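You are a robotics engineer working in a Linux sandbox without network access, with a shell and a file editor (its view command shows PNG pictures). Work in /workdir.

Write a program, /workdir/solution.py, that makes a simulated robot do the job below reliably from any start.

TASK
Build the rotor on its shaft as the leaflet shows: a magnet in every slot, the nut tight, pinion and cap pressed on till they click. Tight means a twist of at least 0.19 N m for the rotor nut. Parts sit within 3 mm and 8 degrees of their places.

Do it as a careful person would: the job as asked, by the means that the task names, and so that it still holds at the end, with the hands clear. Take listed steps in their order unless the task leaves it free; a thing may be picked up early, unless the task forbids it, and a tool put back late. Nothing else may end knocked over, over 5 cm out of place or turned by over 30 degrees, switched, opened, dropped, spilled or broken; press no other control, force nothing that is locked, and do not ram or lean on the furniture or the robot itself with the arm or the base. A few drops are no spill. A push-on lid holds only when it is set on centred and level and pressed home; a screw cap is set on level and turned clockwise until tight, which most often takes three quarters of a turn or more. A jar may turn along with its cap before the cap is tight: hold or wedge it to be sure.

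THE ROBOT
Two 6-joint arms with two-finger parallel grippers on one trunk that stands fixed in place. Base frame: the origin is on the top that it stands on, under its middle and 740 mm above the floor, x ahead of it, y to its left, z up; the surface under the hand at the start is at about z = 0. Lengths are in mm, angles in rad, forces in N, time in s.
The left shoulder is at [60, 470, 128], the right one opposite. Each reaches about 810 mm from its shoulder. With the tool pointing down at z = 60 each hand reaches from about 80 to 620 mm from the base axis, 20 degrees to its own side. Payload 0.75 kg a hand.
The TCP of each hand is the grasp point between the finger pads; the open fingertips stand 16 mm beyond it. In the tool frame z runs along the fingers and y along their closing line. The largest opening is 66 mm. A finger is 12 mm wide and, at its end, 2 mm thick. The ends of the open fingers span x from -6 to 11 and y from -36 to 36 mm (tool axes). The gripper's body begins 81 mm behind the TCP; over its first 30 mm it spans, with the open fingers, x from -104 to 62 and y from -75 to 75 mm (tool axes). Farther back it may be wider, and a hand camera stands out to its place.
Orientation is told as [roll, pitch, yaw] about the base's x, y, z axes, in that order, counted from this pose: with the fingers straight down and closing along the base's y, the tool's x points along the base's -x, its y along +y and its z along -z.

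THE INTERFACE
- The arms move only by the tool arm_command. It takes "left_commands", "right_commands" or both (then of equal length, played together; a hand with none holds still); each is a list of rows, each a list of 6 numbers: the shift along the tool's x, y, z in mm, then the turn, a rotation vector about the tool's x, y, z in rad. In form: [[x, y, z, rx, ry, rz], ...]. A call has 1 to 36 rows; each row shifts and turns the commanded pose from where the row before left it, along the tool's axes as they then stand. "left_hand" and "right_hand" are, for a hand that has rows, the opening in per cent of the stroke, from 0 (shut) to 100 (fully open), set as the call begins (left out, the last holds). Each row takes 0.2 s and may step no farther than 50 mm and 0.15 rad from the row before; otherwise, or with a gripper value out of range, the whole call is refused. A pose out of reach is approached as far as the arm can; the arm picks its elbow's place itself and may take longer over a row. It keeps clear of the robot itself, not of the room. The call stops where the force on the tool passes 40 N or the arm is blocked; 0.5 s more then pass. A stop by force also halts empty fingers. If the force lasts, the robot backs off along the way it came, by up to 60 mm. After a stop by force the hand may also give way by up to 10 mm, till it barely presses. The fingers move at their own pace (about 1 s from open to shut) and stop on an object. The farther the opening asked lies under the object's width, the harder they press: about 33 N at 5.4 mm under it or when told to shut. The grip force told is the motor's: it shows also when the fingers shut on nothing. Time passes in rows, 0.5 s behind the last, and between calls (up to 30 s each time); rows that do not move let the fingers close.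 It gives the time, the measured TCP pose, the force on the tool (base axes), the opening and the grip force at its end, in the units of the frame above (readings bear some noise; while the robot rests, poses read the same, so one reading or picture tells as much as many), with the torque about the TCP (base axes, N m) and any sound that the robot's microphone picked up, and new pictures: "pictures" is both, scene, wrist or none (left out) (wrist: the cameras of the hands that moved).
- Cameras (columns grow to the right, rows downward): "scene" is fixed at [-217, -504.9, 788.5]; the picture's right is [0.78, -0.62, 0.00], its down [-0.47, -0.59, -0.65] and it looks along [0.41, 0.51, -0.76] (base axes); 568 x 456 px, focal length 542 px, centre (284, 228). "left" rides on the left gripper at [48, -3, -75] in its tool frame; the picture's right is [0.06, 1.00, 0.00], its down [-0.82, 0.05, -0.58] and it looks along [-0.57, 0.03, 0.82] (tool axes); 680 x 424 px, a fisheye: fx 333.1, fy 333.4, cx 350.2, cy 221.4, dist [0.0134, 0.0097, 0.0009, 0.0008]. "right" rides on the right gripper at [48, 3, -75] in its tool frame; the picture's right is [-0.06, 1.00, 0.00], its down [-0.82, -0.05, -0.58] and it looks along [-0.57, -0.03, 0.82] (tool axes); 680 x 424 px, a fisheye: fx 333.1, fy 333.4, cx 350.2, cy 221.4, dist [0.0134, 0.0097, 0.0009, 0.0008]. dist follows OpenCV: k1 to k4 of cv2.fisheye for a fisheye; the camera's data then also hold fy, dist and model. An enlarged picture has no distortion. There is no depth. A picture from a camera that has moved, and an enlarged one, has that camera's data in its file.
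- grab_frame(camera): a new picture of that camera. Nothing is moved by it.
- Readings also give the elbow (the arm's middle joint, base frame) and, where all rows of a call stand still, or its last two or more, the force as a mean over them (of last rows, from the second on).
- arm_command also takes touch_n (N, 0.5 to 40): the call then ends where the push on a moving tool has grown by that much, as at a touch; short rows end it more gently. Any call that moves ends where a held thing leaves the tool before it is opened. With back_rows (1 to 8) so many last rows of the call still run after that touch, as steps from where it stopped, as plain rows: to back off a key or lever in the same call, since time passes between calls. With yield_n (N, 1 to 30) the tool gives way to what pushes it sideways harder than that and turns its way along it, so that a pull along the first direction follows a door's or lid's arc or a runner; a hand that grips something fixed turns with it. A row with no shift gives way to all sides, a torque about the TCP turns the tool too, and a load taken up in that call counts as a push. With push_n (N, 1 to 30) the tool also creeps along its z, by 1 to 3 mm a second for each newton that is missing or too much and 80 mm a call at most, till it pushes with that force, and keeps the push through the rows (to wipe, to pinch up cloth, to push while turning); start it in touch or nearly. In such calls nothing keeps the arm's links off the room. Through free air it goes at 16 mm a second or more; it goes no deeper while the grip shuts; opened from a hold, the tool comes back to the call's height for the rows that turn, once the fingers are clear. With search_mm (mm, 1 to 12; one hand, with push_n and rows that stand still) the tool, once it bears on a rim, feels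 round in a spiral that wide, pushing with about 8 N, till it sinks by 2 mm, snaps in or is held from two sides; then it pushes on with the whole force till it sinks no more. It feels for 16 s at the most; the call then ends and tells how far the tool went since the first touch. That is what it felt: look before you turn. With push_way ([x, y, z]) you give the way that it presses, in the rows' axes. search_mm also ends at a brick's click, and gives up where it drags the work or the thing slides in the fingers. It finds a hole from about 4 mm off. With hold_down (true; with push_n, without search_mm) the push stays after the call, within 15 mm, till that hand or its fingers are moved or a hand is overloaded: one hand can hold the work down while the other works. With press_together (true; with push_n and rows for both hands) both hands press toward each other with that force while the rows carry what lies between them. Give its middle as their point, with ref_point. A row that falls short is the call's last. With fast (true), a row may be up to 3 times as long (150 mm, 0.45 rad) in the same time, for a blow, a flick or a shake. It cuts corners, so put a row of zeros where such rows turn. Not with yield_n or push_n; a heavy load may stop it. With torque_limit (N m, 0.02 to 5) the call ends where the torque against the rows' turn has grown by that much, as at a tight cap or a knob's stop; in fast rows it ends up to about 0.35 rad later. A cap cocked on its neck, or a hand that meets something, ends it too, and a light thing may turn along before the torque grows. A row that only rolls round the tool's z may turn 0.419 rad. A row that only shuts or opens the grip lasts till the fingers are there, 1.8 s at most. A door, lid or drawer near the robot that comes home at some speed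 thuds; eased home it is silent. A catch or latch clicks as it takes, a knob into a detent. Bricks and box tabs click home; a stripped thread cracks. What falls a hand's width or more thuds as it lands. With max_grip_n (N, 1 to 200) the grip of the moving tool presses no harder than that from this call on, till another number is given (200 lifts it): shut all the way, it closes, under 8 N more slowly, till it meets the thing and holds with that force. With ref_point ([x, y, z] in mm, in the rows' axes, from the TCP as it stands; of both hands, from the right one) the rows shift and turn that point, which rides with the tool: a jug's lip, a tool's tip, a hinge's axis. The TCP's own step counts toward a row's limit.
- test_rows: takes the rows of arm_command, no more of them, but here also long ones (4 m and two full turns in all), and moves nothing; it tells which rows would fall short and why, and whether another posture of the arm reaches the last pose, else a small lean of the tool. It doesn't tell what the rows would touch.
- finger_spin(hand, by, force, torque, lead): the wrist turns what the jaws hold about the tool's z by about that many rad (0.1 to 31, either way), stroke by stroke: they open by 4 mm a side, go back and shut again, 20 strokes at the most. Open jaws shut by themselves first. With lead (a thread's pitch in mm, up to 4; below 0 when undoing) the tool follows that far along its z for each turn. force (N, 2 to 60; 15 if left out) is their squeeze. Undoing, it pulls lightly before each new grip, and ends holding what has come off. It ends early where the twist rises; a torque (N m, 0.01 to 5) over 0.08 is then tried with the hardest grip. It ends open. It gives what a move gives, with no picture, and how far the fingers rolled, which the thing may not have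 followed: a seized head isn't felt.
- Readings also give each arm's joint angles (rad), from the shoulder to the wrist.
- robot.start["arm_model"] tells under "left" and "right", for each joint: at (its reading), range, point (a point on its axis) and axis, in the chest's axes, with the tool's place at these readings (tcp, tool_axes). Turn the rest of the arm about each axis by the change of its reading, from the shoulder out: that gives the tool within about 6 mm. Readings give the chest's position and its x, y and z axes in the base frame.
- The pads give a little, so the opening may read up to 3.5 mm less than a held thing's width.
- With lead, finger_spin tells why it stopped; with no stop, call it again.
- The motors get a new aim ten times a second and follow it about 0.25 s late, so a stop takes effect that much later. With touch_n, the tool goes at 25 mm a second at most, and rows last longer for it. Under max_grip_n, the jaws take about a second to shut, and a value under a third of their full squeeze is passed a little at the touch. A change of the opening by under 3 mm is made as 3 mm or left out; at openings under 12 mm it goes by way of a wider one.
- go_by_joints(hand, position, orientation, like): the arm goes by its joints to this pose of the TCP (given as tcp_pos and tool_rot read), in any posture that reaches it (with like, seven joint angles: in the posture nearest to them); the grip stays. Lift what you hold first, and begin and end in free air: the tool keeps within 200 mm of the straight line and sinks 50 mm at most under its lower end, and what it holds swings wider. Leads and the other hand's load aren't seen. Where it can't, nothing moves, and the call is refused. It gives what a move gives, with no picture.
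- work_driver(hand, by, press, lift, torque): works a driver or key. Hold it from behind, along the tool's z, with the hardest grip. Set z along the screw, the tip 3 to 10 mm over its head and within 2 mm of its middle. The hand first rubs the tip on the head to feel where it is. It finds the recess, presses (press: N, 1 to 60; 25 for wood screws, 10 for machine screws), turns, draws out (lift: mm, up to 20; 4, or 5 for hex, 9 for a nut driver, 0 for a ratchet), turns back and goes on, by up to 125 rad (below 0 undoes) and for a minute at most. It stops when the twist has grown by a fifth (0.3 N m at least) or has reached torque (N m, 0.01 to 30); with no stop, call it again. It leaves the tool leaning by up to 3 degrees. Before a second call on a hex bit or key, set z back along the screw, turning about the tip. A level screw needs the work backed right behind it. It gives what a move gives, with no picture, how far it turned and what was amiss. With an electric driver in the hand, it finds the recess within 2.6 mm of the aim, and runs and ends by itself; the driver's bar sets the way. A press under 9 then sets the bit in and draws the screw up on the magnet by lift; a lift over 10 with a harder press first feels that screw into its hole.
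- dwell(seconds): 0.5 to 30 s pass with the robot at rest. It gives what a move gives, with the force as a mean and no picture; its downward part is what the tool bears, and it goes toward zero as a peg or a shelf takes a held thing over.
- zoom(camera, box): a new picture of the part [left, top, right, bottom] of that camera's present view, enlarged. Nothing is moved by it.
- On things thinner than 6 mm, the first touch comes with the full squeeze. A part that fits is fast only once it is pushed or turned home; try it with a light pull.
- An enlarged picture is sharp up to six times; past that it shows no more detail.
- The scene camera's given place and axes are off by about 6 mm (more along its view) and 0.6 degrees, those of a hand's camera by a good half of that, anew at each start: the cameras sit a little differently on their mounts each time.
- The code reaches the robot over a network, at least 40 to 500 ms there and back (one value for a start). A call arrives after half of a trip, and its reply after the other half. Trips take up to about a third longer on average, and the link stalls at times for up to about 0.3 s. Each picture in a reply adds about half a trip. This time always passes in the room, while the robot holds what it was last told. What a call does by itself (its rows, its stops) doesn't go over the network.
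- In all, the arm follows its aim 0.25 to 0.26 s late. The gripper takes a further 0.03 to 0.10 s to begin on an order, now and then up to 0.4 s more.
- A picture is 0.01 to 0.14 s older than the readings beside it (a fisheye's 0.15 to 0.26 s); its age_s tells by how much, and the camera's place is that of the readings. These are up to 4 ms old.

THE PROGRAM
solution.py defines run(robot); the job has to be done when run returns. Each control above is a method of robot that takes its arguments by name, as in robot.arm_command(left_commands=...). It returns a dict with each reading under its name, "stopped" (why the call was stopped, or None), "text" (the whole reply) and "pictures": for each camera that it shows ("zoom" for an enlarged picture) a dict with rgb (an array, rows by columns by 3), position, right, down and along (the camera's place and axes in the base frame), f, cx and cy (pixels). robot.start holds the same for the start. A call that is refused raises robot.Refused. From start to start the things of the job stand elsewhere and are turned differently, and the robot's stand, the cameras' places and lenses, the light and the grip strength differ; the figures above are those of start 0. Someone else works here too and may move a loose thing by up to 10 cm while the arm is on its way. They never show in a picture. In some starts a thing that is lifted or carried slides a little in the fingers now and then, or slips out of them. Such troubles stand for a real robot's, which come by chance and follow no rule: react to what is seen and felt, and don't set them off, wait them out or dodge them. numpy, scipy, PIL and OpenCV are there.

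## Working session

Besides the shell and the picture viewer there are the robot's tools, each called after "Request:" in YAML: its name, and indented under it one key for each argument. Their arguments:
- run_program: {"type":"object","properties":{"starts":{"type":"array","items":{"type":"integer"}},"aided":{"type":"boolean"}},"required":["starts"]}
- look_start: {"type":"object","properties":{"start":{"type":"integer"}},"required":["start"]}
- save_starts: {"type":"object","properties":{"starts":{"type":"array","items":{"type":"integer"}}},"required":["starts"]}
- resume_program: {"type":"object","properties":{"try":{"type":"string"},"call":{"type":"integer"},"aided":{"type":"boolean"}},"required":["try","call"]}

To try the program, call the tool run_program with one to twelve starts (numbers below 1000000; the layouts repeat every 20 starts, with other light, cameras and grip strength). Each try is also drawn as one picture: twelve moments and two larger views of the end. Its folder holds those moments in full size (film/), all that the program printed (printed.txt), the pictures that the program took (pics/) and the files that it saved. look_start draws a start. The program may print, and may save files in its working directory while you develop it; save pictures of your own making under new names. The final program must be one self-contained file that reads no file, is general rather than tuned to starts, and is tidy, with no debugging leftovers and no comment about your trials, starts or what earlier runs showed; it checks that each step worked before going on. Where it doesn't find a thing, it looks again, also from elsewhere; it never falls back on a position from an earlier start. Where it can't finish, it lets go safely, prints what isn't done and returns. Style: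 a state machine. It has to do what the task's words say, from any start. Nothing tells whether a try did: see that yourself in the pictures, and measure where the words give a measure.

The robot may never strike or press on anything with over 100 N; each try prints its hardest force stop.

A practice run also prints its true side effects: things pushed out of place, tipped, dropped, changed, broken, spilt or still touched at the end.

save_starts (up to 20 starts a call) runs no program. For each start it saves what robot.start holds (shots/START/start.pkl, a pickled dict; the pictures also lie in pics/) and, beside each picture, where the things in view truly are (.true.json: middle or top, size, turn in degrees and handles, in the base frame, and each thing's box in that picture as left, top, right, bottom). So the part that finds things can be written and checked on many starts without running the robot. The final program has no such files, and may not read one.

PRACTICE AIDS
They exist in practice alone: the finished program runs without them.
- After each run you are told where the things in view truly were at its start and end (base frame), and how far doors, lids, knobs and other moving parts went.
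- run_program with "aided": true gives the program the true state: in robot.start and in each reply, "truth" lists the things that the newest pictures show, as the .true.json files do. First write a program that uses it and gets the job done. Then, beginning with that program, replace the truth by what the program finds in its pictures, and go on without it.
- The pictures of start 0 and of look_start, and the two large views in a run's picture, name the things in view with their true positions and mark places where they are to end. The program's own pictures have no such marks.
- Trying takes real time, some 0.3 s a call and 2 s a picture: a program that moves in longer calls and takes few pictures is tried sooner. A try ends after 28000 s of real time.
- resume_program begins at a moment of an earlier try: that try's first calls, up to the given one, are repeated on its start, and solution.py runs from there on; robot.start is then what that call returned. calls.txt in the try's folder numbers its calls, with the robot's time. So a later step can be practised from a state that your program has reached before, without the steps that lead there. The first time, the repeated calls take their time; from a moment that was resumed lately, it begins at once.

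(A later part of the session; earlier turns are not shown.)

```bash
cd /workdir; cat src/h_work.py
```

```text
# ---------------------------------------------------------------- the parts and their order

# grip: the part's pose in the upright hand; leans: how the hand may be pitched from that; turn: the angle between
# equally good grips; fits: the same for its seat; rest: the height at which it is laid out; stub: how far it reaches
# below its origin; weight: its load in N; push: the opening for pressing on it, and the height of the face pressed.
Part = namedtuple("Part", "shape width opening grip leans turn fits rest stub weight push")
FREE, KEYED = np.pi / 12, 2 * np.pi
PARTS = {
    "ring": Part(RING, 56, 66, upright(-3, 0, -1.5), [0, 0.25], FREE, KEYED, 0, 0, 2.0, (30, 8)),
    "core": Part(CORE, 56, 66, upright(-3, 0, -6), [0, 0.25], FREE, KEYED, 0, 0, 3.4, (26, 20)),
    "magnet": Part(MAGNET, 18, 28, upright(-2.5, 0, -13), [0, 0.25, -0.3], np.pi, np.pi, 6, 0, 0, (12.5, 20)),
    "nut": Part(NUT, 24, 40, upright(0, 0, -2.7), [0], np.pi / 3, FREE, 0, 0, 0, None),
    "pinion": Part(PINION, 20.6, 36, upright(-3, 0, -3, np.pi / 12), [0], np.pi / 6, FREE, 20, 12, 0, (13.5, 14)),
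    "bearing": Part(BEARING, 30, 44, upright(-3, 0, -2.5), [0], FREE, FREE, 0, 0, 0, (20, 9)),
    "cap": Part(CAP, 17, 32, upright(-3, 0, -6), [0], FREE, FREE, 0, 0, 0, (0, 15)),
}
CLICKING = ("pinion", "cap")

# seat: the height at which the part ends; mouth: the height at which it begins to enter.
Step = namedtuple("Step", "kind seat mouth slot", defaults=[None])
PINION_TOP = SHAFT_TOP + JOURNAL_TOP
STEPS = [Step("ring", COLLAR, SHAFT_TOP),
         Step("core", 54, SHAFT_TOP), *(Step("magnet", 54, 74, slot) for slot in range(6)),
         Step("core", 74, SHAFT_TOP), *(Step("magnet", 74, 94, slot) for slot in range(6)),
         Step("ring", 94, SHAFT_TOP), Step("nut", STACK_TOP, SHAFT_TOP), Step("pinion", SHAFT_TOP, SHAFT_TOP),
         Step("bearing", SHAFT_TOP + GEAR_HEIGHT - 0.3, PINION_TOP), Step("cap", PINION_TOP - 9.2, PINION_TOP)]


# ---------------------------------------------------------------- what is known of the work

Spot = namedtuple("Spot", "kind side place score pocket", defaults=[None])
POCKETS = [upright(x, y, PARTS["magnet"].rest) for y in (33, -33) for x in range(-90, 91, 36)]
POLE = [(0, 0, 25, 999), (0, 0, 45, 60)]
LEAFLET_SLOPE = [(0, 30), (16, 60), (32, 90), (50, 135), (75, 175), (100, 220), (130, 260), (170, 260)]
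LOW_THINGS = {"blue": 6.4, "red": 12.0, "warm": 20.0}  # the heights of the fixture's plate, the tray and the block
LOOK_HEIGHT, LEAN_BACK, STEEP, CRAMPED = 62.0, -0.2, -0.88, -4.0
LINES = (170, 240, 130, 205)
LEANS = sorted(product(np.linspace(-0.09, 0.09, 5), repeat=2), key=norm)
STEADY, SLID = [0.5, 0.2, 2.5, 0.003, 0.006, 0.05], [2.5, 0.3, 2.5, 0.02, 0.08, 0.06]


def turns(angle):
    return [upright(0, 0, 0, yaw) for yaw in np.arange(0, 2 * np.pi - 0.01, angle)]


LEVEL = [(np.eye(4), 0.02)]  # guesses at how a fallen part is tilted, each with its doubt
TILTED = [(pitched(turn, 0.4) @ inv(turn), 0.15) for turn in turns(np.pi / 4)]


class Work:
    """Keeps track of the parts on the bench, in the hand and on the shaft, and measures them."""

    def __init__(self, robot):
        self.robot = robot
        self.arms = {side: Arm(robot, side) for side in ("right", "left")}
        self.arm = self.held = self.core = self.tray = None
        self.spots, self.duds, self.mishaps, self.yaws = [], [], [], []
        self.emptied, self.leaflet, self.low_things = set(), {}, {}

    @property
    def done(self):
        return len(self.yaws)

    @property
    def step(self):
        return STEPS[self.done]

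    @property
    def part(self):
        return PARTS[self.step.kind]

    def stack(self):
        """The radius and the top of each thing that is on the fixture."""
        shapes = [(PARTS[step.kind].shape, step.seat) for step in STEPS[:self.done]]
        return [(26, COLLAR), (10, SHAFT_TOP), *((shape.radius, seat + shape.height) for shape, seat in shapes)]

    def top(self):
        return max(top for _, top in self.stack())

    def safe_height(self):
        """The height of the fingertips at which they and their load pass over everything."""
        return self.top() + 18 + (0 if self.held is None else self.part.stub - self.held[2, 3])

    def posts(self, but=None):
        """What stands in the way of the arm at work, as upright posts, but for what stands at a place."""
        arm = self.arm
        posts = [*POLE, (*arm.shoulder, 92, 999), (*arm.shoulder, 110, 25), *self.leaflet.get(arm.side, []),
                 *((*arm.fixture[:2, 3], *disc) for disc in self.stack())]
        for spot in self.spots:
            shape = PARTS[spot.kind].shape
            if spot.side == arm.side and spot.score > 0.6 and (but is None or norm(spot.place[:2, 3] - but) > 25):
                posts.append((*spot.place[:2, 3], shape.radius, spot.place[2, 3] + shape.height))
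        return np.array(posts, float)

    def all_posts(self, above, but=None):
        """The posts and the low things of the bench, as far as they rise above a height."""
        posts = np.vstack([self.posts(but), *self.low_things[self.arm.side]])
        return posts[posts[:, 3] > above]

    def rotor(self):
        """The fixture's shape with the parts on it. Only those that sit without play lend it their edges."""
        rotor = FIXTURE
        for step, yaw in zip(STEPS, self.yaws):
            shape = PARTS[step.kind].shape
            if step.slot is None:
                posts = [(radius, step.seat + foot, step.seat + top)
                         for radius, foot, top in [(shape.radius + 1, 0, shape.level), *shape.posts]]
                firm = step.kind in ("nut", "pinion")
                rotor = rotor.within(posts, [moved(upright(0, 0, step.seat, yaw), shape.edges)] * firm)
        if self.step.seat >= STACK_TOP:
            rotor.face, rotor.level = STACK.face, STACK.level
        return rotor

    def seat(self):
        """Where the part in work is to end, in the arm's frame."""
        step = self.step
        if step.slot is None:
            return self.arm.fixture @ upright(0, 0, step.seat)
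        return self.arm.fixture @ self.core @ upright(0, 0, 0, SLOT_ANGLES[step.slot]) @ upright(SLOT_RADIUS, 0, 0)

    def load(self):
        """The corners of a body that holds the part in the fingers, in the hand's axes."""
        shape = self.part.shape
        if self.step.kind == "magnet":
            return apply(self.held, [(x, y, z) for x in (-3.5, 3.5) for y in (-10, 10) for z in (-0.5, 21)])
        return drum(self.held, shape.radius + 1.5, -1 - self.part.stub, shape.height + 1)

    def behind_shaft(self, hand):
        """Whether the shaft is on the camera's side of the fingertips."""
        return apply(inv(hand), self.arm.fixture[:3, 3] + [0, 0, hand[2, 3]])[0] < 0

    def gripping(self):
        return abs(self.arm.width - self.part.width) < 3.5

    # ------------------------------------------------------------ choosing poses

    def hand_over_seat(self, height, fit, held, aside=0.0):
        """The hand's pose that has the part's lowest point at this height over the mouth of its seat."""
        step = self.step
        hand = raised(self.seat() @ fit, step.mouth + self.part.stub + height - step.seat) @ inv(held)
        return frame(rot([0, 0, yaw_of(hand)]) @ [aside, 0, 0]) @ hand

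    def best_fit(self, held):
        """The room that the best turn of the part on its seat leaves the arm, and that turn."""
        arm, part, posts = self.arm, self.part, np.array(POLE, float)
        aside = 0 if self.step.kind == "magnet" else part.shape.radius + 8
        options = []
        for fit in turns(part.fits):
            poses = [self.hand_over_seat(16, fit, held, way) for way in (0, aside)]
            room = arm.comfort(poses, part.width, posts)
            if self.step.kind == "magnet":
                room -= 22 * self.behind_shaft(poses[0])
            elif room > -np.inf:
                room -= abs(arm.posture(poses[0])[ROLL])
            options.append((room, fit))
        return max(options, key=lambda option: option[0])

    def best_grip(self, place, keyed):
        """The hand's pose for taking the part at a place that leaves the most room and has not failed, or None."""
        arm, part, posts = self.arm, self.part, self.posts(place[:2, 3])
        leans = part.leans if arm.reaches(*self.seat()[:2, 3], self.step.mouth + 25) else [LEAN_BACK]
        options = []
        for turn, lean in product(turns(part.turn), leans):
            hand = pitched(place @ turn @ inv(part.grip), lean)
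            room = arm.comfort([hand, hovering(hand, place, part)], part.opening, posts)
            if room > CRAMPED:
                room -= 30 * abs(lean) + 15 * self.failures(hand)
                room = min(room, self.best_fit(inv(hand) @ place)[0] + 5) if keyed else room
                options.append((room - 2 * abs(arm.posture(hand)[ROLL] - arm.joints[ROLL]), hand))
        return best(options)

    def failures(self, hand):
        """How often something has gone wrong with the hand in about this pose."""
        return sum(norm((pose - hand)[:2, 3]) < 30 and norm(between(pose, hand)[3:]) < 0.2 for pose in self.mishaps)

    def best_view(self, place):
        """The pose from which the hand has the most room to look down on a place, or None."""
        arm, posts = self.arm, self.posts()
        views = [arm.facing(*place[:2, 3], self.safe_height(), roll) for roll in (0, 0.8, -0.8, 1.6, -1.6, 2.6, -2.6)]
        rooms = [(arm.comfort([view], 66, posts), view) for view in views]
        return best([(room - 5 * self.behind_shaft(view), view) for room, view in rooms if room > 0])

    def best_pinch(self, place, shape):
        """The hand's pose for taking a fallen part across its middle, where it is most level, or None."""
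        arm, part = self.arm, self.part
        middle = apply(place, [0, 0, shape.height / 2]) - [0, 0, 2.5]
        posts, options = self.all_posts(middle[2] + 2, middle[:2]), []
        for turn, lean in product(turns(np.pi / 2 if shape is FLAT_MAGNET else part.turn), (0, 0.25, -0.25, 0.5, -0.5)):
            hand = pinch(upright(*middle, yaw_of(place @ turn)), lean)
            room = arm.comfort([hand, raised(hand, 30)], part.opening, posts)
            if room > 2 * CRAMPED:
                options.append((room - 8 * abs(lean) - 40 * abs((place @ turn)[2, 1]) - 15 * self.failures(hand), hand))
        return best(options)

    def clearing(self):
        """A free place on the bench, at which the leaning hand has room to stand a magnet up."""
        arm, posts = self.arm, self.all_posts(0)
        places = [upright(*arm.shoulder, 0, -swing * arm.sign) @ upright(reach, 0, 0, np.pi + yaw)
                  for swing, yaw, reach in product((0.5, 0.35, 0.7, 0.2, 1, 1.3), (0.7, -0.7, 1.2, -1.2), (230, 270))]
        return max(places, key=lambda place: min(arm.comfort(flip(place), 28, posts),
                                                 np.hypot(*(posts[:, :2] - place[:2, 3]).T).min() - 45))

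    def use(self, side):
        """Put one arm to work, with the other out of its way."""
        if self.arm not in (None, self.arms[side]):
            self.arm.park(self.safe_height(), self.posts())
        self.arm = self.arms[side]
        self.arm.clicks = 0
        return self.arm

    def travel(self, goal, **options):
        self.arm.travel(goal, self.safe_height(), self.posts(), **options)

    # ------------------------------------------------------------ looking at the rotor

    def look(self, points=()):
        """A picture of these points. The part in the fingers is measured in it, then left out of it."""
        arm, part = self.arm, self.part
        if self.held is None:
            return arm.look(points)
        if not self.gripping():
            raise Trouble("the %s is not in the fingers" % self.step.kind)
        small = self.step.kind == "magnet"
        picture = arm.look([*points, *apply(arm.hand(), self.load() * [1.3, 1.3, 1])], fingers_too=small)
        if small and len(points) and self.behind_shaft(arm.hand()):
            picture.cover(apply(inv(arm.camera()), drum(arm.fixture, 9, STACK_TOP, SHAFT_TOP)))
        held = arm.measure(picture, part.shape, HELD, self.held, STEADY, 3, 0, FINE_SCALES, 0.72)
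        for tilt in (0, 0.2, -0.2, 0.4, -0.4):
            if held is None:
                guess = frame((-3, 0, 4)) @ pitched(np.eye(4), tilt) @ frame((3, 0, -4)) @ self.held
                held = arm.measure(picture, part.shape, HELD, guess, SLID, 7, 0.15, SCALES, 0.7)
        if held is None:
            raise Trouble("the %s does not show in the fingers" % self.step.kind)
        self.held = held
        picture.cover(apply(inv(arm.mount), self.load()))
        return arm.unfingered(picture)

    def look_at_fixture(self, reach=4.0):
        """Measure the fixture. Gives the picture, or None if it does not show."""
        arm, wide = self.arm, reach > 10
        picture = self.look([*drum(arm.fixture, 60, 0, 0), *drum(arm.fixture, 16, STACK_TOP, self.top())])
        found = arm.measure(picture, self.rotor(), FIXED, np.eye(4), EXACT, reach, 0.1 * wide,
                            SCALES if wide else (1.0,), 0.5)
        return None if found is None else picture

    def look_at_core(self):
        """Measure the top core with its empty slots. Gives the picture, or None if it does not show."""
        arm = self.arm
        picture = self.look(drum(arm.fixture @ self.core, 32, 20, 20))
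        shape = Shape(28, 20, 0, [arc(28, 20), SLOTS[len(SLOTS) // 6 * self.step.slot:]], [keyed_bore(20)],
                      [(9, 0, SHAFT_TOP - self.core[2, 3])])
        core = arm.measure(picture, shape, FIXED, self.core, [0.2, 0.2, 0.1, 0.002, 0.002, 0.02], 4)
        if core is None:
            return None
        self.core = upright(*core[:2, 3], self.core[2, 3], yaw_of(core))
        return picture

    def look_at_seat(self):
        return self.look_at_core() if self.step.kind == "magnet" else self.look_at_fixture()

    def look_at_fitted(self, proud):
        """The place on the fixture of the part in work, sought about so far above its seat, or None."""
        arm, step, part = self.arm, self.step, self.part
        if step.kind == "magnet":
            picture = self.look_at_core()
            seat = inv(arm.fixture) @ self.seat()
            flush = picture and arm.measure(picture, SUNK_MAGNET, FIXED, seat, [0.3, 0.3, 0.2, 0.01, 0.01, 0.03],
                                            0.5, least=0.7)
            if flush is not None or picture is None:
                return flush
            return arm.measure(picture, LOOSE_MAGNET, FIXED, raised(seat, proud), [0.5, 0.5, 3, 0.04, 0.04, 0.03],
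                               3.5, 0, SCALES, 0.8)
        guess = raised(self.seat(), proud)
        picture = arm.look(drum(guess, part.shape.radius + 8, 0, part.shape.height))
        keyed = part.fits == KEYED
        shape = part.shape.within([(11.2 if keyed else 8.1, 0, SHAFT_TOP - guess[2, 3])] * (step.mouth == SHAFT_TOP))
        axis = (inv(guess) @ arm.hand())[:3, 1]
        for tilt in (0, 0.25, -0.25)[:3 if proud > 3 else 1]:
            place = inv(arm.fixture) @ guess @ frame(rotation=rot(axis * tilt))
            place = arm.measure(picture, shape, FIXED, place, [0.4, 0.4, 3.5, 0.06, 0.06, 0.1], 5,
                                0.1 if keyed else np.pi, SCALES, 0.7)
            if place is not None:
                break
        return place

    # ------------------------------------------------------------ looking over the bench

    def look_at_fallen(self, place, reach, tilts):
        """The pose and the shape of the fallen part near a place, or None."""
        arm, part = self.arm, self.part
        picture = arm.look(drum(place, reach + part.shape.radius + 4, -5, 25))
        shapes = (FLAT_MAGNET, LOOSE_MAGNET, SIDELONG_MAGNET) if self.step.kind == "magnet" else (part.shape,)
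        for (tilt, doubt), shape in product(tilts, shapes):
            found = arm.measure(picture, shape, BENCH, place @ tilt, [reach, reach, reach / 2, doubt, doubt, 0.2],
                                reach, np.pi, FINE_SCALES, 0.75)
            if found is not None:
                return found, shape
        return None

    def lock_on(self, picture, spot, lean):
        """Try to fit the fixture near a spot, with a guess at how far the hand leans from its readings."""
        arm = self.arm
        arm.offsets[[FOREARM, WRIST]], arm.fixture = lean, upright(*spot, 0, np.pi)
        found, _ = match(picture, FIXTURE, arm.sight(picture, FIXED, np.eye(4)), 30, 1, SCALES[::2])[0]
        found = arm.camera(picture) @ found
        arm.fixture = upright(*found[:2, 3], 0, yaw_of(found))
        return arm.measure(picture, FIXTURE, FIXED, np.eye(4), EXACT, 15, 0.1, SCALES, 0.7) is not None

    def calibrate(self, bench):
        """Find the fixture, and learn the arm's offsets by looking at it from three sides."""
        arm = self.arm
        for spot, _ in bench.find("fixture", [(arm.shoulder, 130), ((0, 0), 80)], 0.25):
            toward = (spot - arm.shoulder) / norm(spot - arm.shoulder)
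            arm.offsets[[FOREARM, WRIST]], arm.fixture = 0, upright(*spot, 0, np.pi)
            self.travel(arm.facing(*(spot - 50 * toward), 160))
            pictures = [arm.look(drum(arm.fixture, 85, 0, 60))]
            if any(self.lock_on(pictures[0], spot, lean) for lean in LEANS):
                break
        else:
            raise Trouble("the fixture is not to be found")
        for roll in (1.9, -1.9, 0):
            self.travel(arm.facing(*(arm.fixture[:2, 3] - 15 * toward), SHAFT_TOP + 25, roll))
            pictures.append(self.look_at_fixture(15))
        if None in pictures:
            raise Trouble("the fixture does not show from all sides")
        arm.fixture = arm.fixture @ min(turns(np.pi / 2), key=lambda turn: self.key_brightness(pictures, turn))

    def key_brightness(self, pictures, turn):
        """How bright the pictures are where the black key would be if the fixture had this turn."""
        values = []
        for picture in pictures:
            pose = self.arm.sight(picture, FIXED, turn)
            pixels = picture.project(apply(pose, FIXTURE.shown(KEY, inv(pose)[:3, 3])[:, :3]))[None]
            if pixels.size:
                values += picture.sample(picture.smooth, pixels)[picture.sees(pixels)].max(1).tolist()
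        return np.median(values) if values else np.inf

    def scan(self, x):
        """Pictures of the arm's side of the bench, taken along a line."""
        arm, pictures = self.arm, []
        for y, pitch in ((310, 0.25), (200, 0.25), (90, 0.25), (90, 0)):
            self.travel(pitched(upright(x, y * arm.sign, 224, -arm.sign * np.pi / 2), pitch), opening=66)
            pictures.append(arm.glance())
        return pictures

    def chart(self, pictures):
        """Note what the pictures of the arm at work show on the bench."""
        arm = self.arm
        for picture in pictures:
            picture.cover(apply(inv(arm.camera(picture)), drum(arm.fixture, 29, COLLAR, STACK_TOP)))
        bench = BenchMap(arm, pictures)
        skip = [(arm.shoulder, 120), (arm.shoulder - [120, 0], 130), ((0, 0), 60), ((-20, -55 * arm.sign), 120),
                ((200, -600 * arm.sign), 540)]
        self.spots = [spot for spot in self.spots if spot.side != arm.side]
        for kind in ("ring", "core", "nut", "pinion", "bearing", "cap"):
            for place, score in bench.find("block" if kind == "pinion" else kind, [(arm.fixture[:2, 3], 55), *skip]):
                self.spots.append(Spot(kind, arm.side, upright(*place, PARTS[kind].rest), score))
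        tray = bench.tray()
        if tray is not None and tray[1, 3] * arm.sign > 0:
            if self.tray is not None and tray[:3, 0] @ self.tray[:3, 0] < 0:
                tray = tray @ upright(0, 0, 0, np.pi)
            self.tray = tray
            self.spots += [Spot("magnet", arm.side, tray @ pocket, 1.0, number)
                           for number, pocket in enumerate(POCKETS) if number not in self.emptied]
        known = [(spot.place[:2, 3], 12) for spot in self.spots if spot.side == arm.side and spot.score > 0.7]
        for place, length in bench.patches("pale", 3) + bench.patches("pale", 15):
            unlike = abs(length - self.part.width - 1)
            if unlike < 0.4 * length and all(norm(place - middle) > radius for middle, radius in skip + known):
                self.spots.append(Spot(self.step.kind, arm.side, upright(*place, 6), 0.4 - unlike / 100))
                known.append((place, 12))
        self.low_things[arm.side] = [(x, y, 5, top) for colour, top in LOW_THINGS.items()
                                     for x, y in bench.places(colour, 6)]
        leaflet = np.unique(np.round(bench.largest("pale", 9, arm.fixture[0, 3]) / 8) * 8, axis=0)
        foot = {y: x for x, y in leaflet[::-1]}
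        self.leaflet[arm.side] = [(x + back, y, 8, top) for y, x in foot.items() for back, top in LEAFLET_SLOPE]

    def promise(self, spot):
        """How likely a spot is to hold the part in work. Each vain look at it counts against it."""
        vain = sum(norm(dud - spot.place[:2, 3]) < 15 for dud in self.duds)
        own_side = spot.place[1, 3] * self.arms[spot.side].sign > 0
        return (spot.kind == self.step.kind) * spot.score * (1.2 if own_side else 1) * 0.6 ** vain


def pinch(place, lean):
    """The pose of the hand that leans by this much and has the ends of its fingers about a place."""
    return pitched(raised(place, 5 * abs(np.sin(lean)) + 0.5), lean) @ frame((3.3, 0, 0))


def flip(place):
    """The poses of the hand that takes a flat magnet at a place, and that sets it upright there."""
    take = pinch(place @ frame((-2, 0, 0)), STEEP)
    return take, place @ pitched(upright(0, 0, 10, np.pi), np.pi / 2) @ frame((0, 0, -2.5)) @ inv(place) @ take


def hovering(hand, place, part):
    """The pose above a grip from which the hand looks at the part."""
    return raised(hand, LOOK_HEIGHT + max(place[2, 3] - part.rest, 0) - hand[2, 3])
```

```bash
cd /workdir; cat src/i_job.py
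```

```text
# ---------------------------------------------------------------- the job

SHIFTS = [(0, 0), (0, 0), (0, 0), (0.8, 0), (-0.8, 0), (0, 0.8), (0, -0.8), (1.5, 0), (-1.5, 0)]
FORCES = (12, 18, 25, 34, 34)
KEY_TOP = 101.0
PITCH, ROLL_END, TIGHT = 1.5, 2.9, 0.36
# How often each of these may come up in one step.
PATIENCE = {"trouble": 12, "survey": 8, "right": 10, "miss": 2 * len(SHIFTS), "press": len(FORCES) + 2, "stroke": 20}


class Job(Work):
    """The state machine. Each state is a method that gives the name of the next."""

    def __init__(self, robot):
        super().__init__(robot)
        self.ready = []
        self.tries = Counter()
        self.spot = self.place = self.grip = self.fit = None
        self.at_seat, self.proud, self.reason = False, 0.0, ""

    def run(self, state="prepare"):
        while state:
            try:
                state = getattr(self, state)()
            except (Trouble, self.robot.Refused) as trouble:
                self.reason = str(trouble)
                self.tries["trouble"] += 1
                worn_out = any(self.tries[what] > limit for what, limit in PATIENCE.items())
                state = {"give_up": "finish", "finish": None}.get(state, "give_up" if worn_out else "recover")
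        if self.done < len(STEPS):
            print("Not done (%s): %s" % (self.reason, ", ".join(step.kind for step in STEPS[self.done:])))

    def count(self, what, complaint):
        """Count one more try of a kind. Gives the number of those before it."""
        self.tries[what] += 1
        if self.tries[what] > PATIENCE[what]:
            raise Trouble(complaint % self.step.kind)
        return self.tries[what] - 1

    def in_vain(self):
        """Note that the part was not at the spot. Gives the next state."""
        self.duds.append(self.spot.place[:2, 3])
        return "choose" if self.tries["survey"] else "survey"

    def pinched(self, hand):
        """Lower the open hand to a pose and close it. Tells whether it has caught the part."""
        self.arm.go(raised(hand, -1), step=5, free=False)
        self.arm.set_fingers(self.part.width - 5)
        if not -3.5 < self.arm.width - self.part.width < 8:
            return False
        self.arm.set_fingers(0)
        return True

    def set_down(self, hand):
        """Let go of what the hand has caught in this pose."""
        arm = self.arm
        self.travel(raised(hand, 15))
        arm.go(hand, step=4, free=False)
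        arm.anchor()
        arm.set_fingers(self.part.opening + 4)
        arm.go(raised(arm.hand(), 30), step=8)

    def regrip_nut(self):
        """Let go of the nut, roll back and take it by its flats."""
        arm, part = self.arm, self.part
        arm.anchor()
        arm.set_fingers(part.opening)
        arm.twist(part.turn / 2 - ROLL_END - arm.wound())
        picture = arm.look(drum(arm.fixture, 32, STACK_TOP, SHAFT_TOP))
        arm.measure(picture, STACK, FIXED, np.eye(4), [0.3, 0.3, 0.1, 0.002, 0.002, 0.01], 4, 0, FINE_SCALES)
        nut = self.look_at_fitted(self.proud)
        if nut is None:
            raise Trouble("the nut does not show on the shaft")
        self.proud = nut[2, 3] - self.step.seat
        hand = arm.fixture @ upright(0, 0, nut[2, 3], yaw_of(nut)) @ inv(part.grip)
        hand = hand @ upright(0, 0, 0, part.turn * round(yaw_of(inv(hand) @ arm.hand()) / part.turn))
        if arm.hand()[2, 3] > hand[2, 3] + 6:
            arm.go(raised(hand, arm.hand()[2, 3] - hand[2, 3]), hand, step=8)
        arm.settle(arm.posture(hand), 0.7, 0.8)
        arm.set_fingers(0)
        if not self.gripping():
            raise Trouble("the fingers missed the nut")

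    # ------------------------------------------------------------ states

    def prepare(self):
        """Get each arm to know its fingertips, the fixture and its side of the bench."""
        if self.arm is None:
            for arm in self.arms.values():
                arm.go(arm.parking, opening=66)
        for side in self.arms:
            if side not in self.ready:
                arm = self.use(side)
                arm.forget()
                if not arm.find_fingertips():
                    arm.go(arm.parking @ frame((25 * self.tries["trouble"] % 110 + 25, 0, 0)))
                    raise Trouble("the fingertips do not show")
                pictures = self.scan(LINES[self.tries["trouble"] % len(LINES)])
                self.calibrate(BenchMap(arm, pictures))
                self.chart(pictures)
                self.ready.append(side)
        self.tries.clear()
        return "choose"

    def choose(self):
        """Choose the likeliest place of the next part."""
        if self.done == len(STEPS):
            return "finish"
        self.at_seat = False
        spot = max(self.spots, key=self.promise, default=None)
        if spot is None or self.promise(spot) < max(0.5 - 0.15 * self.tries["survey"], 0.1):
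            return "survey"
        self.spot = spot
        self.spots = [other for other in self.spots if other is not spot]
        self.use(spot.side)
        if self.step.slot == 0:
            self.core = upright(0, 0, self.step.seat)
        astray = self.tries["survey"] and spot.pocket is None and self.promise(spot) < 0.75
        return "fetch" if astray and not self.part.stub else "find"

    def survey(self):
        """Look over the bench again: by turns with each arm, and from other places each time."""
        self.count("survey", "no %s is to be found")
        side = min(self.arms, key=lambda side: (self.tries[side], side != self.arm.side))
        self.tries[side] += 1
        self.use(side)
        self.chart(self.scan(LINES[(self.tries[side] - 1) % len(LINES)]))
        return "choose"

    def find(self):
        """Look at the part from above, till the hand stands as it will take it."""
        arm, part, place = self.arm, self.part, self.spot.place
        self.duds.append(place[:2, 3])
        reach, turn = (9, 0.15) if self.step.kind == "magnet" else (18, np.pi)
        shape, least = (LOOSE_MAGNET, 0.75) if self.step.kind == "magnet" else (part.shape, 0.6)
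        for looks in range(4):
            self.place, self.grip = place, self.best_grip(place, looks and part.fits == KEYED)
            if self.grip is None:
                return self.in_vain()
            hover = hovering(self.grip, place, part)
            step = between(arm.hand(), hover)
            if looks and norm(step[:2]) < 10 and norm(step[3:]) < 0.35:
                break
            if looks and norm(step[3:]) < 0.6:
                arm.go(hover)
            else:
                self.travel(hover, opening=part.opening)
            picture = arm.look(drum(place, part.shape.radius + reach, 0, part.shape.height))
            place = arm.measure(picture, shape, BENCH, place, [reach, reach, 0.4, 0.003, 0.003, 0.2],
                                reach, turn, FINE_SCALES, least)
            if place is None:
                return self.in_vain()
            place = upright(*place[:2, 3], self.spot.place[2, 3], yaw_of(place))
            reach, turn = 6, 0.1
        self.spots = [spot for spot in self.spots if norm(spot.place[:2, 3] - place[:2, 3]) > 20]
        return "pick"

    def fetch(self):
        """Look for a part that has fallen anyhow, and lay it flat in a clearing."""
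        arm, view = self.arm, self.best_view(self.spot.place)
        if view is None:
            return self.in_vain()
        self.travel(view, opening=66)
        found = self.look_at_fallen(self.spot.place, 18, LEVEL + TILTED)
        hand = found and self.best_pinch(*found)
        if hand is None:
            return self.in_vain()
        place, shape = found
        self.travel(raised(hand, 30), opening=self.part.opening)
        closer = arm.measure(arm.look(drum(place, shape.radius + 9, 0, shape.height)), shape, BENCH, place,
                             [4, 4, 3, 0.05, 0.05, 0.05], 5, 0, FINE_SCALES)
        if closer is not None:
            hand, place = frame((closer - place)[:3, 3]) @ hand, closer
        if not self.pinched(hand):
            raise Trouble("the fingers missed the fallen %s" % self.step.kind)
        self.place = self.clearing()
        if shape in (LOOSE_MAGNET, SIDELONG_MAGNET):
            self.set_down(raised(flip(self.place)[0], 8))
        else:
            hand = inv(upright(*place[:3, 3], yaw_of(place))) @ arm.hand()
            puts = [self.place @ turn @ hand for turn in turns(np.pi if shape is FLAT_MAGNET else np.pi / 3)]
            self.set_down(raised(max(puts, key=lambda put: arm.comfort([put], arm.width + 14, self.all_posts(0))), 1))
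        return "right"

    def sweep(self):
        """Close the fingers over one slot after the other, to catch a magnet that has fallen on the core."""
        arm = self.arm
        for turn in turns(np.pi / 3):
            slot = raised(arm.fixture @ turn @ inv(arm.fixture) @ self.seat(), MAGNET.height + 2.7)
            hands = [pinch(slot @ side, 0) for side in turns(np.pi)]
            hand = max(hands, key=lambda hand: arm.comfort([hand], 50, np.array(POLE, float)))
            self.travel(raised(hand, 24), opening=50)
            if self.pinched(hand):
                self.place = self.clearing()
                self.set_down(raised(flip(self.place)[0], 12))
                return "right"
            arm.set_fingers(50)
        return "survey"

    def right(self):
        """Look at the part in the clearing. Take a flat magnet with a leaning hand, and roll that till it stands."""
        arm = self.arm
        self.count("right", "the fallen %s cannot be set right")
        self.travel(arm.facing(*self.place[:2, 3], LOOK_HEIGHT + 20, arm.joints[ROLL]), opening=66)
        found = self.look_at_fallen(self.place, 22, LEVEL)
        if found is None:
            return "survey"
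        place = upright(*found[0][:2, 3], 0, yaw_of(found[0]))
        self.spot = Spot(self.step.kind, arm.side, place, 1.0)
        if found[1] not in (FLAT_MAGNET, SIDELONG_MAGNET):
            return "find"
        skew = wrap(yaw_of(place) - yaw_of(self.place), np.pi)
        if abs(skew) > 0.4 or found[1] is SIDELONG_MAGNET:
            return "fetch"
        take, put = flip(upright(*place[:3, 3], yaw_of(self.place) + skew))
        self.travel(raised(take, 20), opening=30)
        if not self.pinched(take):
            raise Trouble("the fingers missed the flat magnet")
        self.set_down(raised(put @ inv(take) @ raised(take, (arm.hand() - take)[2, 3]), -1.5))
        return "right"

    def pick(self):
        """Take the part and see how it lies in the fingers."""
        arm, part, place, hand = self.arm, self.part, self.place, self.grip
        arm.go(raised(hand, part.shape.height + part.grip[2, 3] + 8), hand, step=12)
        if arm.hand()[2, 3] > hand[2, 3] + 5:
            raise Trouble("the fingers met something beside the %s" % self.step.kind)
        arm.settle(arm.posture(hand), 0.7, 1.0)
        arm.set_fingers(0)
        if not self.gripping():
            raise Trouble("the fingers missed the %s" % self.step.kind)
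        self.held = inv(arm.hand()) @ place
        self.held[1, 3] = 0
        arm.weight = part.weight
        arm.go(raised(arm.hand(), 25), step=8)
        self.look()
        self.emptied.add(self.spot.pocket)
        return "carry"

    def carry(self):
        """Bring the part next to its seat and look at both."""
        self.fit = self.best_fit(self.held)[1]
        if self.step.kind == "magnet":
            self.travel(self.hand_over_seat(22, self.fit, self.held))
        else:
            self.travel(self.hand_over_seat(14, self.fit, self.held, self.part.shape.radius + 8))
        if self.look_at_seat() is None:
            raise Trouble("the seat of the %s does not show" % self.step.kind)
        return "enter"

    def enter(self):
        """Line the part up over its seat and dip it in."""
        arm, kind = self.arm, self.step.kind
        shift = frame((*SHIFTS[self.tries["miss"] % len(SHIFTS)], 0))
        goal = self.hand_over_seat(0, self.fit, self.held) @ shift
        for _ in range(3):
            hover = arm.dipped(arm.posture(goal), -21 if kind == "magnet" else -6)
            if norm(arm.hand(hover)[:3, 3] - arm.hand()[:3, 3]) > 4:
                arm.move(arm.chain.line(arm.joints, hover, 10))
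            arm.settle(hover, 0.35, 2.5)
            self.look_at_seat()
            goal = self.hand_over_seat(0, self.fit, self.held) @ shift
            gap = arm.hand()[2, 3] - goal[2, 3]
            self.miss = between(goal, arm.hand(arm.dipped(arm.joints, gap)))[:2]  # dev
            if np.abs(between(goal, arm.hand(arm.dipped(arm.joints, gap)))[:2]).max() < 0.6:
                break
        self.at_seat, self.proud = True, 0.0
        depths = (-gap / 2, -1, 2, 5, 9 + 1.2 * arm.weight)
        arm.move([arm.dipped(arm.joints, gap + depth) for depth in depths], free=False)
        self.sunk = goal[2, 3] - arm.hand()[2, 3]  # dev
        if goal[2, 3] - arm.hand()[2, 3] > (0.6 if kind == "bearing" else 3.5):
            return "lower"
        arm.move([arm.dipped(arm.joints, -gap - 2)], free=False)
        self.count("miss", "the %s does not enter")
        return "enter" if kind == "magnet" else "carry"

    def lower(self):
        """Slide the part down as far as the fingers can take it, and let go of it."""
        arm, step, part = self.arm, self.step, self.part
        if step.kind == "magnet":  # the magnet draws the core toward the middle of its play on the key
            self.core = upright(*self.core[:3, 3], yaw_of(self.core) / 2)
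        seated = self.hand_over_seat(step.seat - step.mouth - part.stub, self.fit, self.held)
        if part.fits == KEYED:
            for yaw in (0, 0.04, -0.04, 0.08, -0.08):
                goal = raised(seated, KEY_TOP - 7 - step.seat) @ upright(0, 0, 0, yaw)
                arm.go(goal, step=6, free=False)
                if arm.hand()[2, 3] < goal[2, 3] + 3:
                    break
                arm.go(raised(goal, 9), step=6, free=False)
            else:
                raise Trouble("the %s does not pass the key" % step.kind)
            if step.seat < KEY_TOP - 8:
                arm.go(seated @ upright(0, 0, 0, yaw), step=6, free=False)
        elif step.kind == "magnet":
            arm.go(raised(seated, step.mouth + 3.5 - seated[2, 3]), step=6, free=False)
        elif step.kind == "bearing":
            arm.press(arm.route([raised(seated, step.mouth - 4 - step.seat)], 2), 8)
        elif step.kind != "nut":
            arm.go(seated, step=4, free=False)
        if not self.gripping():
            raise Trouble("the %s has left the fingers" % step.kind)
        self.proud = (arm.hand() @ self.held)[2, 3] - step.seat
        self.short = self.proud  # dev
        self.held, arm.weight = None, 0.0
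        if step.kind == "nut":
            return "screw"
        arm.set_fingers(part.opening)
        self.proud *= step.kind != "magnet"
        return "inspect"

    def screw(self):
        """Turn the nut by one stroke, the last of its way slowly, till it resists."""
        arm = self.arm
        if self.count("stroke", "the %s does not get tight"):
            self.regrip_nut()
        stroke = max(ROLL_END - arm.wound(), 0)
        quick = np.clip((self.proud - 0.8) * 2 * np.pi / PITCH, 0, stroke)
        if arm.twist(quick, torque_limit=0.3) and arm.twist(stroke - quick, 0.06, torque_limit=0.2):
            return "screw"
        return "tighten" if "torque grew" in arm.text and self.proud < 2.5 else "screw"

    def tighten(self):
        """Twist the seated nut in small steps, till it has borne the full torque."""
        arm, torques = self.arm, []
        while len(torques) < 14 and np.sum(np.greater(torques, TIGHT)) < 2 and arm.twist(0.015):
            torques.append(arm.torque)
        self.note = torques  # dev
        if np.sum(np.greater(torques, TIGHT - 0.06)) < 2 or not self.gripping():
            return "screw"
        arm.anchor()
        arm.set_fingers(self.part.opening)
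        self.tries["tight"], self.proud = 1, 0.0
        return "inspect"

    def inspect(self):
        """See how the part sits, and say what it still needs."""
        arm, step = self.arm, self.step
        view = upright(*self.seat()[:2, 3], step.seat + self.proud + self.part.shape.height + 15, yaw_of(arm.hand()))
        rise = max(view[2, 3] - arm.hand()[2, 3], 0)
        arm.go(raised(arm.hand(), rise), step=10)
        if not arm.reaches(*raised(view, 5)[:3, 3]):
            arm = self.use(next(side for side in self.arms if side != arm.side))
            view = arm.facing(*self.seat()[:2, 3], view[2, 3])
            self.travel(view)
            self.look_at_fixture()
        place = self.look_at_fitted(self.proud)
        for shift, proud in ((6, 0), (0, self.proud), (10, (step.mouth - step.seat) / 2), (3, step.mouth - step.seat)):
            if place is None:
                arm.go(raised(view, max(self.top() + 8 - view[2, 3], proud)) @ frame((shift, 0, 0)), step=10)
                place = self.look_at_fitted(proud)
        if place is None or place[2, 3] < step.seat - 3:
            self.at_seat = False
            if step.kind == "magnet":
                return "sweep"
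            raise Trouble("the %s is not on its seat" % step.kind)
        self.proud = place[2, 3] - step.seat
        self.check = between(inv(arm.fixture) @ self.seat(), place)  # dev
        if step.kind == "nut" and (self.proud > 1.5 or not self.tries["tight"]):
            self.tries["stroke"] += 1
            return "screw"
        clicked = step.kind in CLICKING and arm.clicks > 0
        unheard = step.kind in CLICKING and not clicked and self.tries["press"] < len(FORCES)
        if unheard or self.proud > (2.0 if clicked or step.kind == "magnet" else 1.0):
            return "press"
        self.yaws.append(yaw_of(place))
        self.tries.clear()
        self.duds.clear()
        return "choose"

    def press(self):
        """Press on the part with the fingertips, harder each time."""
        arm = self.arm
        force = FORCES[min(self.count("press", "the %s does not go home"), len(FORCES) - 1)]
        opening, height = self.part.push
        home = upright(*self.seat()[:2, 3], self.step.seat + height, yaw_of(arm.hand())) @ frame((3.3, 0, 0))
        over = raised(home, max(self.proud, 0) + 4)
        clear = raised(home, max(self.top() + 6 - home[2, 3], self.proud + self.part.shape.height - height + 8))
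        arm.go(clear, step=10, opening=opening)
        arm.settle(arm.posture(clear), 0.6, 2)
        arm.go(over, step=6)
        arm.settle(arm.posture(over), 0.6, 2)
        path = arm.route([home], 2)
        arm.move(path[:2], free=False)
        arm.press(path[1:], force)
        self.proud = max(arm.hand()[2, 3] - home[2, 3], 0)
        return "inspect"

    def recover(self):
        """Take the load off the arm, get clear, and go on from where the part now is."""
        arm = self.arm
        if arm is None:
            return "prepare"
        arm.anchor()
        if len(self.ready) < len(self.arms):
            return "prepare"
        if self.done == len(STEPS):
            return "finish"
        self.mishaps.append(arm.hand())
        if arm.chain.room(arm.joints) < 0.05:
            arm.follow([np.clip(arm.joints, *(arm.chain.limits + [0.1, -0.1]).T)], free=False)
        if self.held is not None and self.gripping():
            arm.go(raised(arm.hand(), max(self.safe_height() - arm.hand()[2, 3], 5)), step=8, free=False)
            self.at_seat = False
            return "carry" if self.tries["trouble"] % 3 else "put_back"
        if self.held is not None:
            self.at_seat, self.proud = norm((arm.hand() - arm.fixture)[:2, 3]) < 55, 0.0
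        self.held, arm.weight = None, 0.0
        if arm.width < self.part.opening - 3:
            arm.set_fingers(self.part.opening)
        return "inspect" if self.at_seat else "survey"

    def put_back(self):
        """Set the part in the fingers down where it came from."""
        arm = self.arm
        hand = self.place @ inv(self.held)
        self.travel(raised(hand, 20))
        arm.settle(arm.posture(raised(hand, 20)), 0.5)
        arm.go(hand, step=4, free=False)
        self.held, arm.weight = None, 0.0
        arm.set_fingers(self.part.opening)
        self.emptied.discard(self.spot.pocket)
        self.spots.append(self.spot._replace(place=self.place))
        return "choose"

    def give_up(self):
        """Let go of what is in the fingers."""
        self.arm.anchor()
        if self.held is not None and self.gripping():
            self.put_back()
        self.arm.set_fingers(self.part.opening)
        return "finish"

    def finish(self):
        """Get the hand clear."""
        self.arm.park(self.safe_height(), self.posts())
        self.arm.set_fingers(66)


def run(robot):
    Job(robot).run()
```

```bash
cd /workdir; cat src/g_hand.py; cat src/f_bench.py
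```

```text
# ---------------------------------------------------------------- an arm that is told true poses

# The hand's body as boxes in its own axes: x from, x to, half width, height of the underside.
BODY = [(-62, -30, 25, 84), (-48, 40, 75, 86), (40, 60, 45, 100), (60, 115, 35, 104), (-45, 45, 45, 190)]
EXACT = [0.03] * 3 + [3e-4] * 3
SCALES = (0.92, 0.96, 1.0, 1.04, 1.08)
FINE_SCALES = (0.96, 0.98, 1.0, 1.02, 1.04)


def clearance(hand, opening, posts):
    """The least distance of a hand from upright posts (x, y, radius, top)."""
    fingers = [(-8.4 - 0.2 * top, 1.7 + 0.3 * top, opening / 2 + 1.6 + 0.45 * top, foot)
               for foot, top in ((0, 8), (8, 20), (20, 45), (45, 70))]
    low, high, half, under = np.array(fingers + BODY, float).T[..., None]
    x, y = ((posts[:, :2] - hand[:2, 3]) @ rot([0, 0, yaw_of(hand)])[:2, :2]).T
    pitch = between(upright(0, 0, 0, yaw_of(hand)), hand)[4]
    x = x / np.cos(pitch) - under * np.tan(pitch)
    beside = np.hypot(np.maximum(np.maximum(low - x, x - high), 0), np.maximum(np.abs(y) - half, 0)) - posts[:, 2]
    under = under * np.cos(pitch) - np.clip(x + np.sign(pitch) * posts[:, 2], low, high) * np.sin(pitch)
    return np.maximum(beside, hand[2, 3] + under - posts[:, 3]).min()


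def drum(pose, radius, foot, top):
    """The corners of an upright cylinder."""
    return apply(pose, np.vstack([arc(radius, z, count=24)[:, :3] for z in (foot, top)]))


class Arm(Eye):
    """Moves the hand to true poses, and looks."""

    def __init__(self, robot, side):
        super().__init__(robot, side)
        self.sign = 1 if side == "left" else -1
        self.shoulder = self.chain.points[0, :2]
        self.wide = Picture(robot.start["pictures"][side])
        self.hub = np.array([200.0, 150.0 * self.sign])
        self.parking = upright(230, 380 * self.sign, 264, -self.sign * np.pi / 2)

    def posture(self, pose):
        joints = self.chain.posture(pose) - self.offsets
        joints[ROLL] = wrap(joints[ROLL])
        if self.chain.room(joints) < 0:
            raise Trouble("a pose is out of reach")
        return joints

    def facing(self, x, y, z, roll=0.0):
        """The upright pose at a place in which the wrist has about this roll."""
        dx, dy = np.array([x, y]) - self.shoulder
        return upright(x, y, z, np.arctan2(dy, dx) + roll * np.sign(self.chain.axes[ROLL, 2]))

    def comfort(self, poses, opening, posts):
        """How much room the hand and the joints have in the tightest of these poses, up to 25."""
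        try:
            rooms = [150 * self.chain.room(self.posture(pose)) for pose in poses]
        except Trouble:
            return -np.inf
        return min(25, *rooms, *(clearance(pose, opening, posts) for pose in poses))

    def reaches(self, x, y, z):
        """Whether the upright hand gets to a place with the elbow still bent."""
        try:
            return self.chain.room(self.posture(self.facing(x, y, z))) > 0.07
        except Trouble:
            return False

    def route(self, poses, step):
        path = [self.joints]
        for pose in poses:
            path += self.chain.line(path[-1], self.posture(pose), step)
        return path[1:]

    def move(self, path, **options):
        if not self.follow(path, **options):
            raise Trouble("the %s arm was stopped" % self.side)

    def go(self, *poses, step=30, **options):
        self.move(self.route(poses, step), **options)

    def travel(self, goal, height, posts, **options):
        """Go to a pose at a safe height: straight, or by way of the hub where the hand can turn freely."""
        now = self.hand()
        first, last = (raised(pose, max(height - pose[2, 3], 0)) for pose in (now, goal))
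        level = max(height, min(first[2, 3], last[2, 3]))
        turn = [self.facing(*self.hub, level, joints[ROLL]) for joints in (self.joints, self.posture(goal))]
        ways = []
        for middle in ([], turn):
            with suppress(Trouble):
                path = self.route(([first] if first[2, 3] > now[2, 3] + 2 else []) + middle + [last], 30)
                rooms = [clearance(self.hand(joints), self.width, posts) for joints in path]
                ways.append((min(min(rooms) - min(rooms[0], rooms[-1], 25), -2), path))
        if not ways:
            raise Trouble("there is no way to a pose")
        path = best(ways)
        down = self.chain.line(path[-1], self.posture(goal), 20) if last[2, 3] > goal[2, 3] else []
        self.move(path + down, **options)

    def park(self, height, posts):
        self.travel(self.parking, height, posts)

    def set_fingers(self, opening, **options):
        self.command([[0] * 6], opening, **options)

    def unfingered(self, picture):
        for body in finger_bodies(self.width):
            picture.cover(apply(inv(self.mount), body))
        return picture

    def look(self, points, fingers_too=False):
        """An enlarged picture that holds these points of the bench, as far as they are in view."""
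        size = np.array(self.wide.rgb.shape[1::-1])
        pixels = np.clip(self.wide.project(apply(inv(self.camera()), points)), 0, size)
        side = int(np.clip(np.ptp(pixels, axis=0).max(), 114, size[1]))
        corner = np.clip((pixels.min(0) + pixels.max(0) - side) / 2, 0, size - side).astype(int)
        reply = self.robot.zoom(camera=self.side, box=[*corner.tolist(), *(corner + side).tolist()])
        picture = self.develop(reply["pictures"]["zoom"])
        return picture if fingers_too else self.unfingered(picture)

    def glance(self):
        """The camera's whole view."""
        picture = self.unfingered(self.develop(self.robot.grab_frame(camera=self.side)["pictures"][self.side]))
        cv2.circle(picture.clear, tuple(picture.centre.astype(int).tolist()), 480, 0, 220)
        return picture

    def find_fingertips(self):
        shape = fingers(self.width)
        picture = self.look(apply(self.hand(), shape.edges[:, :3] * [2, 1.25, 1]), fingers_too=True)
        return self.measure(picture, shape, HELD, np.eye(4), [0.05] * 3 + [1e-3] * 3, 9, 0, SCALES) is not None


# ---------------------------------------------------------------- finding things on the bench

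XS, YS = np.arange(-60.0, 460), np.arange(-430.0, 430)
MAP_LEVEL = 12.0
BENCH_COLOUR = np.array([100.0, 165.0, 125.0])

# What each kind shows from above: a colour, and the radii between which it lies.
LOOKS = {
    "fixture": [("blue", 30, 40)],
    "ring": [("brassy", 12, 24), ("dim", 0, 5), ("cool", 30, 35), ("green", 31, 38)],
    "core": [("grey", 11, 25), ("dim", 0, 25), ("green", 35, 41)],
    "nut": [("grey", 9, 12), ("dull", 0, 5), ("green", 18, 24)],
    "bearing": [("red", 8.5, 11.5), ("green", 20, 26)],
    "cap": [("warm", 0, 6), ("green", 15, 20)],
    "block": [("warm", 17, 23), ("dim", 0, 8), ("cool", 36, 41), ("green", 38, 44)],
}


def colours(image):
    """Where an image has each colour. The lamp's glare makes the red tray pink, and brass nearly white."""
    r, g, b = image.transpose(2, 0, 1) + 1
    green = (g > 1.3 * r) & (g > 1.1 * b)
    red = (r > 1.17 * g) & (r - g > 1.3 * (g - b))
    warm = (r > 0.85 * g) & (b < 0.8 * r) & ~red
    blue = (b > 1.1 * g) & (b > 1.5 * r)
    grey = ~(green | red | warm | blue)
    return {"green": green, "red": red, "warm": warm, "cool": ~warm, "brassy": warm | ~(green | red) & (r > 150),
            "blue": blue, "grey": grey, "pale": grey & (b > 90) & (g > 110), "dim": r < 170, "dull": r < 110}


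class BenchMap:
    """The bench from above, pieced together from a hand's pictures; a millimetre to a pixel."""

    def __init__(self, arm, pictures):
        x, y = np.meshgrid(XS, YS)
        image, best = np.zeros((*x.shape, 3), np.float32), np.zeros(x.shape)
        for picture in pictures:
            camera = arm.camera(picture)
            flat, seen = picture.flatten(inv(camera) @ frame((0, 0, MAP_LEVEL)), XS, YS)
            steep = seen * np.cos(np.arctan2(np.hypot(x - camera[0, 3], y - camera[1, 3]), camera[2, 3]))
            bench = (steep > 0.75) & (flat[..., 1] > 1.15 * flat[..., 0]) & (flat[..., 1] > flat[..., 2])
            if bench.any():
                take = steep > np.maximum(best, 0.55)
                image[take], best[take] = flat[take] * BENCH_COLOUR / np.median(flat[bench], axis=0), steep[take]
        self.image, self.seen, self.colours = image, best > 0, colours(image)

    def share(self, colour, inner, outer):
        """For each place, the share of a ring about it that has this colour; what is not seen counts a little."""
        radius = np.hypot(*np.mgrid[-int(outer):int(outer) + 1, -int(outer):int(outer) + 1])
        ring = ((radius >= inner) & (radius <= outer)).astype(np.float32)
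        values = np.where(self.seen, self.colours[colour], 0.25).astype(np.float32)
        return cv2.filter2D(values, -1, ring / ring.sum())

    def find(self, kind, skip, least=0.3, most=4):
        """The places that look like this kind of thing, with their scores, but for circles to skip."""
        score = np.prod([self.share(*zone) for zone in LOOKS[kind]], axis=0)
        score = cv2.GaussianBlur(score, (0, 0), 1.5) * self.seen
        x, y = np.meshgrid(XS, YS)
        for spot, radius in skip:
            score[np.hypot(x - spot[0], y - spot[1]) < radius] = 0
        found = []
        while len(found) < most and score.max() > least:
            at = np.unravel_index(score.argmax(), score.shape)
            found.append((np.array([x[at], y[at]]), score[at]))
            score[np.hypot(x - x[at], y - y[at]) < 40] = 0
        return found

    def places(self, colour, pitch):
        """The places on a grid that have a colour."""
        j, i = np.nonzero(self.share(colour, 0, 2)[::pitch, ::pitch] > 0.9)
        return np.c_[XS[i * pitch], YS[j * pitch]]

    def mask(self, colour, specks, gaps):
        """Where the bench has a colour, without specks and gaps up to these sizes."""
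        mask = (self.colours[colour] & self.seen).astype(np.uint8)
        mask = cv2.morphologyEx(mask, cv2.MORPH_OPEN, np.ones((specks, specks)))
        return cv2.morphologyEx(mask, cv2.MORPH_CLOSE, np.ones((gaps, gaps)))

    def patches(self, colour, width):
        """The middle and the length of each patch that has a colour and at least this width."""
        outlines, _ = cv2.findContours(self.mask(colour, width, 3), cv2.RETR_EXTERNAL, cv2.CHAIN_APPROX_SIMPLE)
        return [(np.add(middle, (XS[0], YS[0])), max(size)) for middle, size, _ in map(cv2.minAreaRect, outlines)]

    def largest(self, colour, gaps, beyond=-np.inf):
        """The places of the largest patch of a colour beyond an x, with gaps up to this size closed."""
        count, labels, stats, _ = cv2.connectedComponentsWithStats(self.mask(colour, 5, gaps) * (XS > beyond))
        j, i = np.nonzero(labels == 1 + stats[1:, cv2.CC_STAT_AREA].argmax()) if count > 1 else ([], [])
        return np.c_[XS[i], YS[j]]

    def tray(self):
        """The pose of the red tray, x along its rows, or None."""
        places = self.largest("red", 15)
        if len(places) < 8000:
            return None
        (x, y), size, angle = cv2.minAreaRect(places.astype(np.float32))
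        return upright(x, y, 0, np.radians(angle + 90 * (size[1] > size[0])))
```

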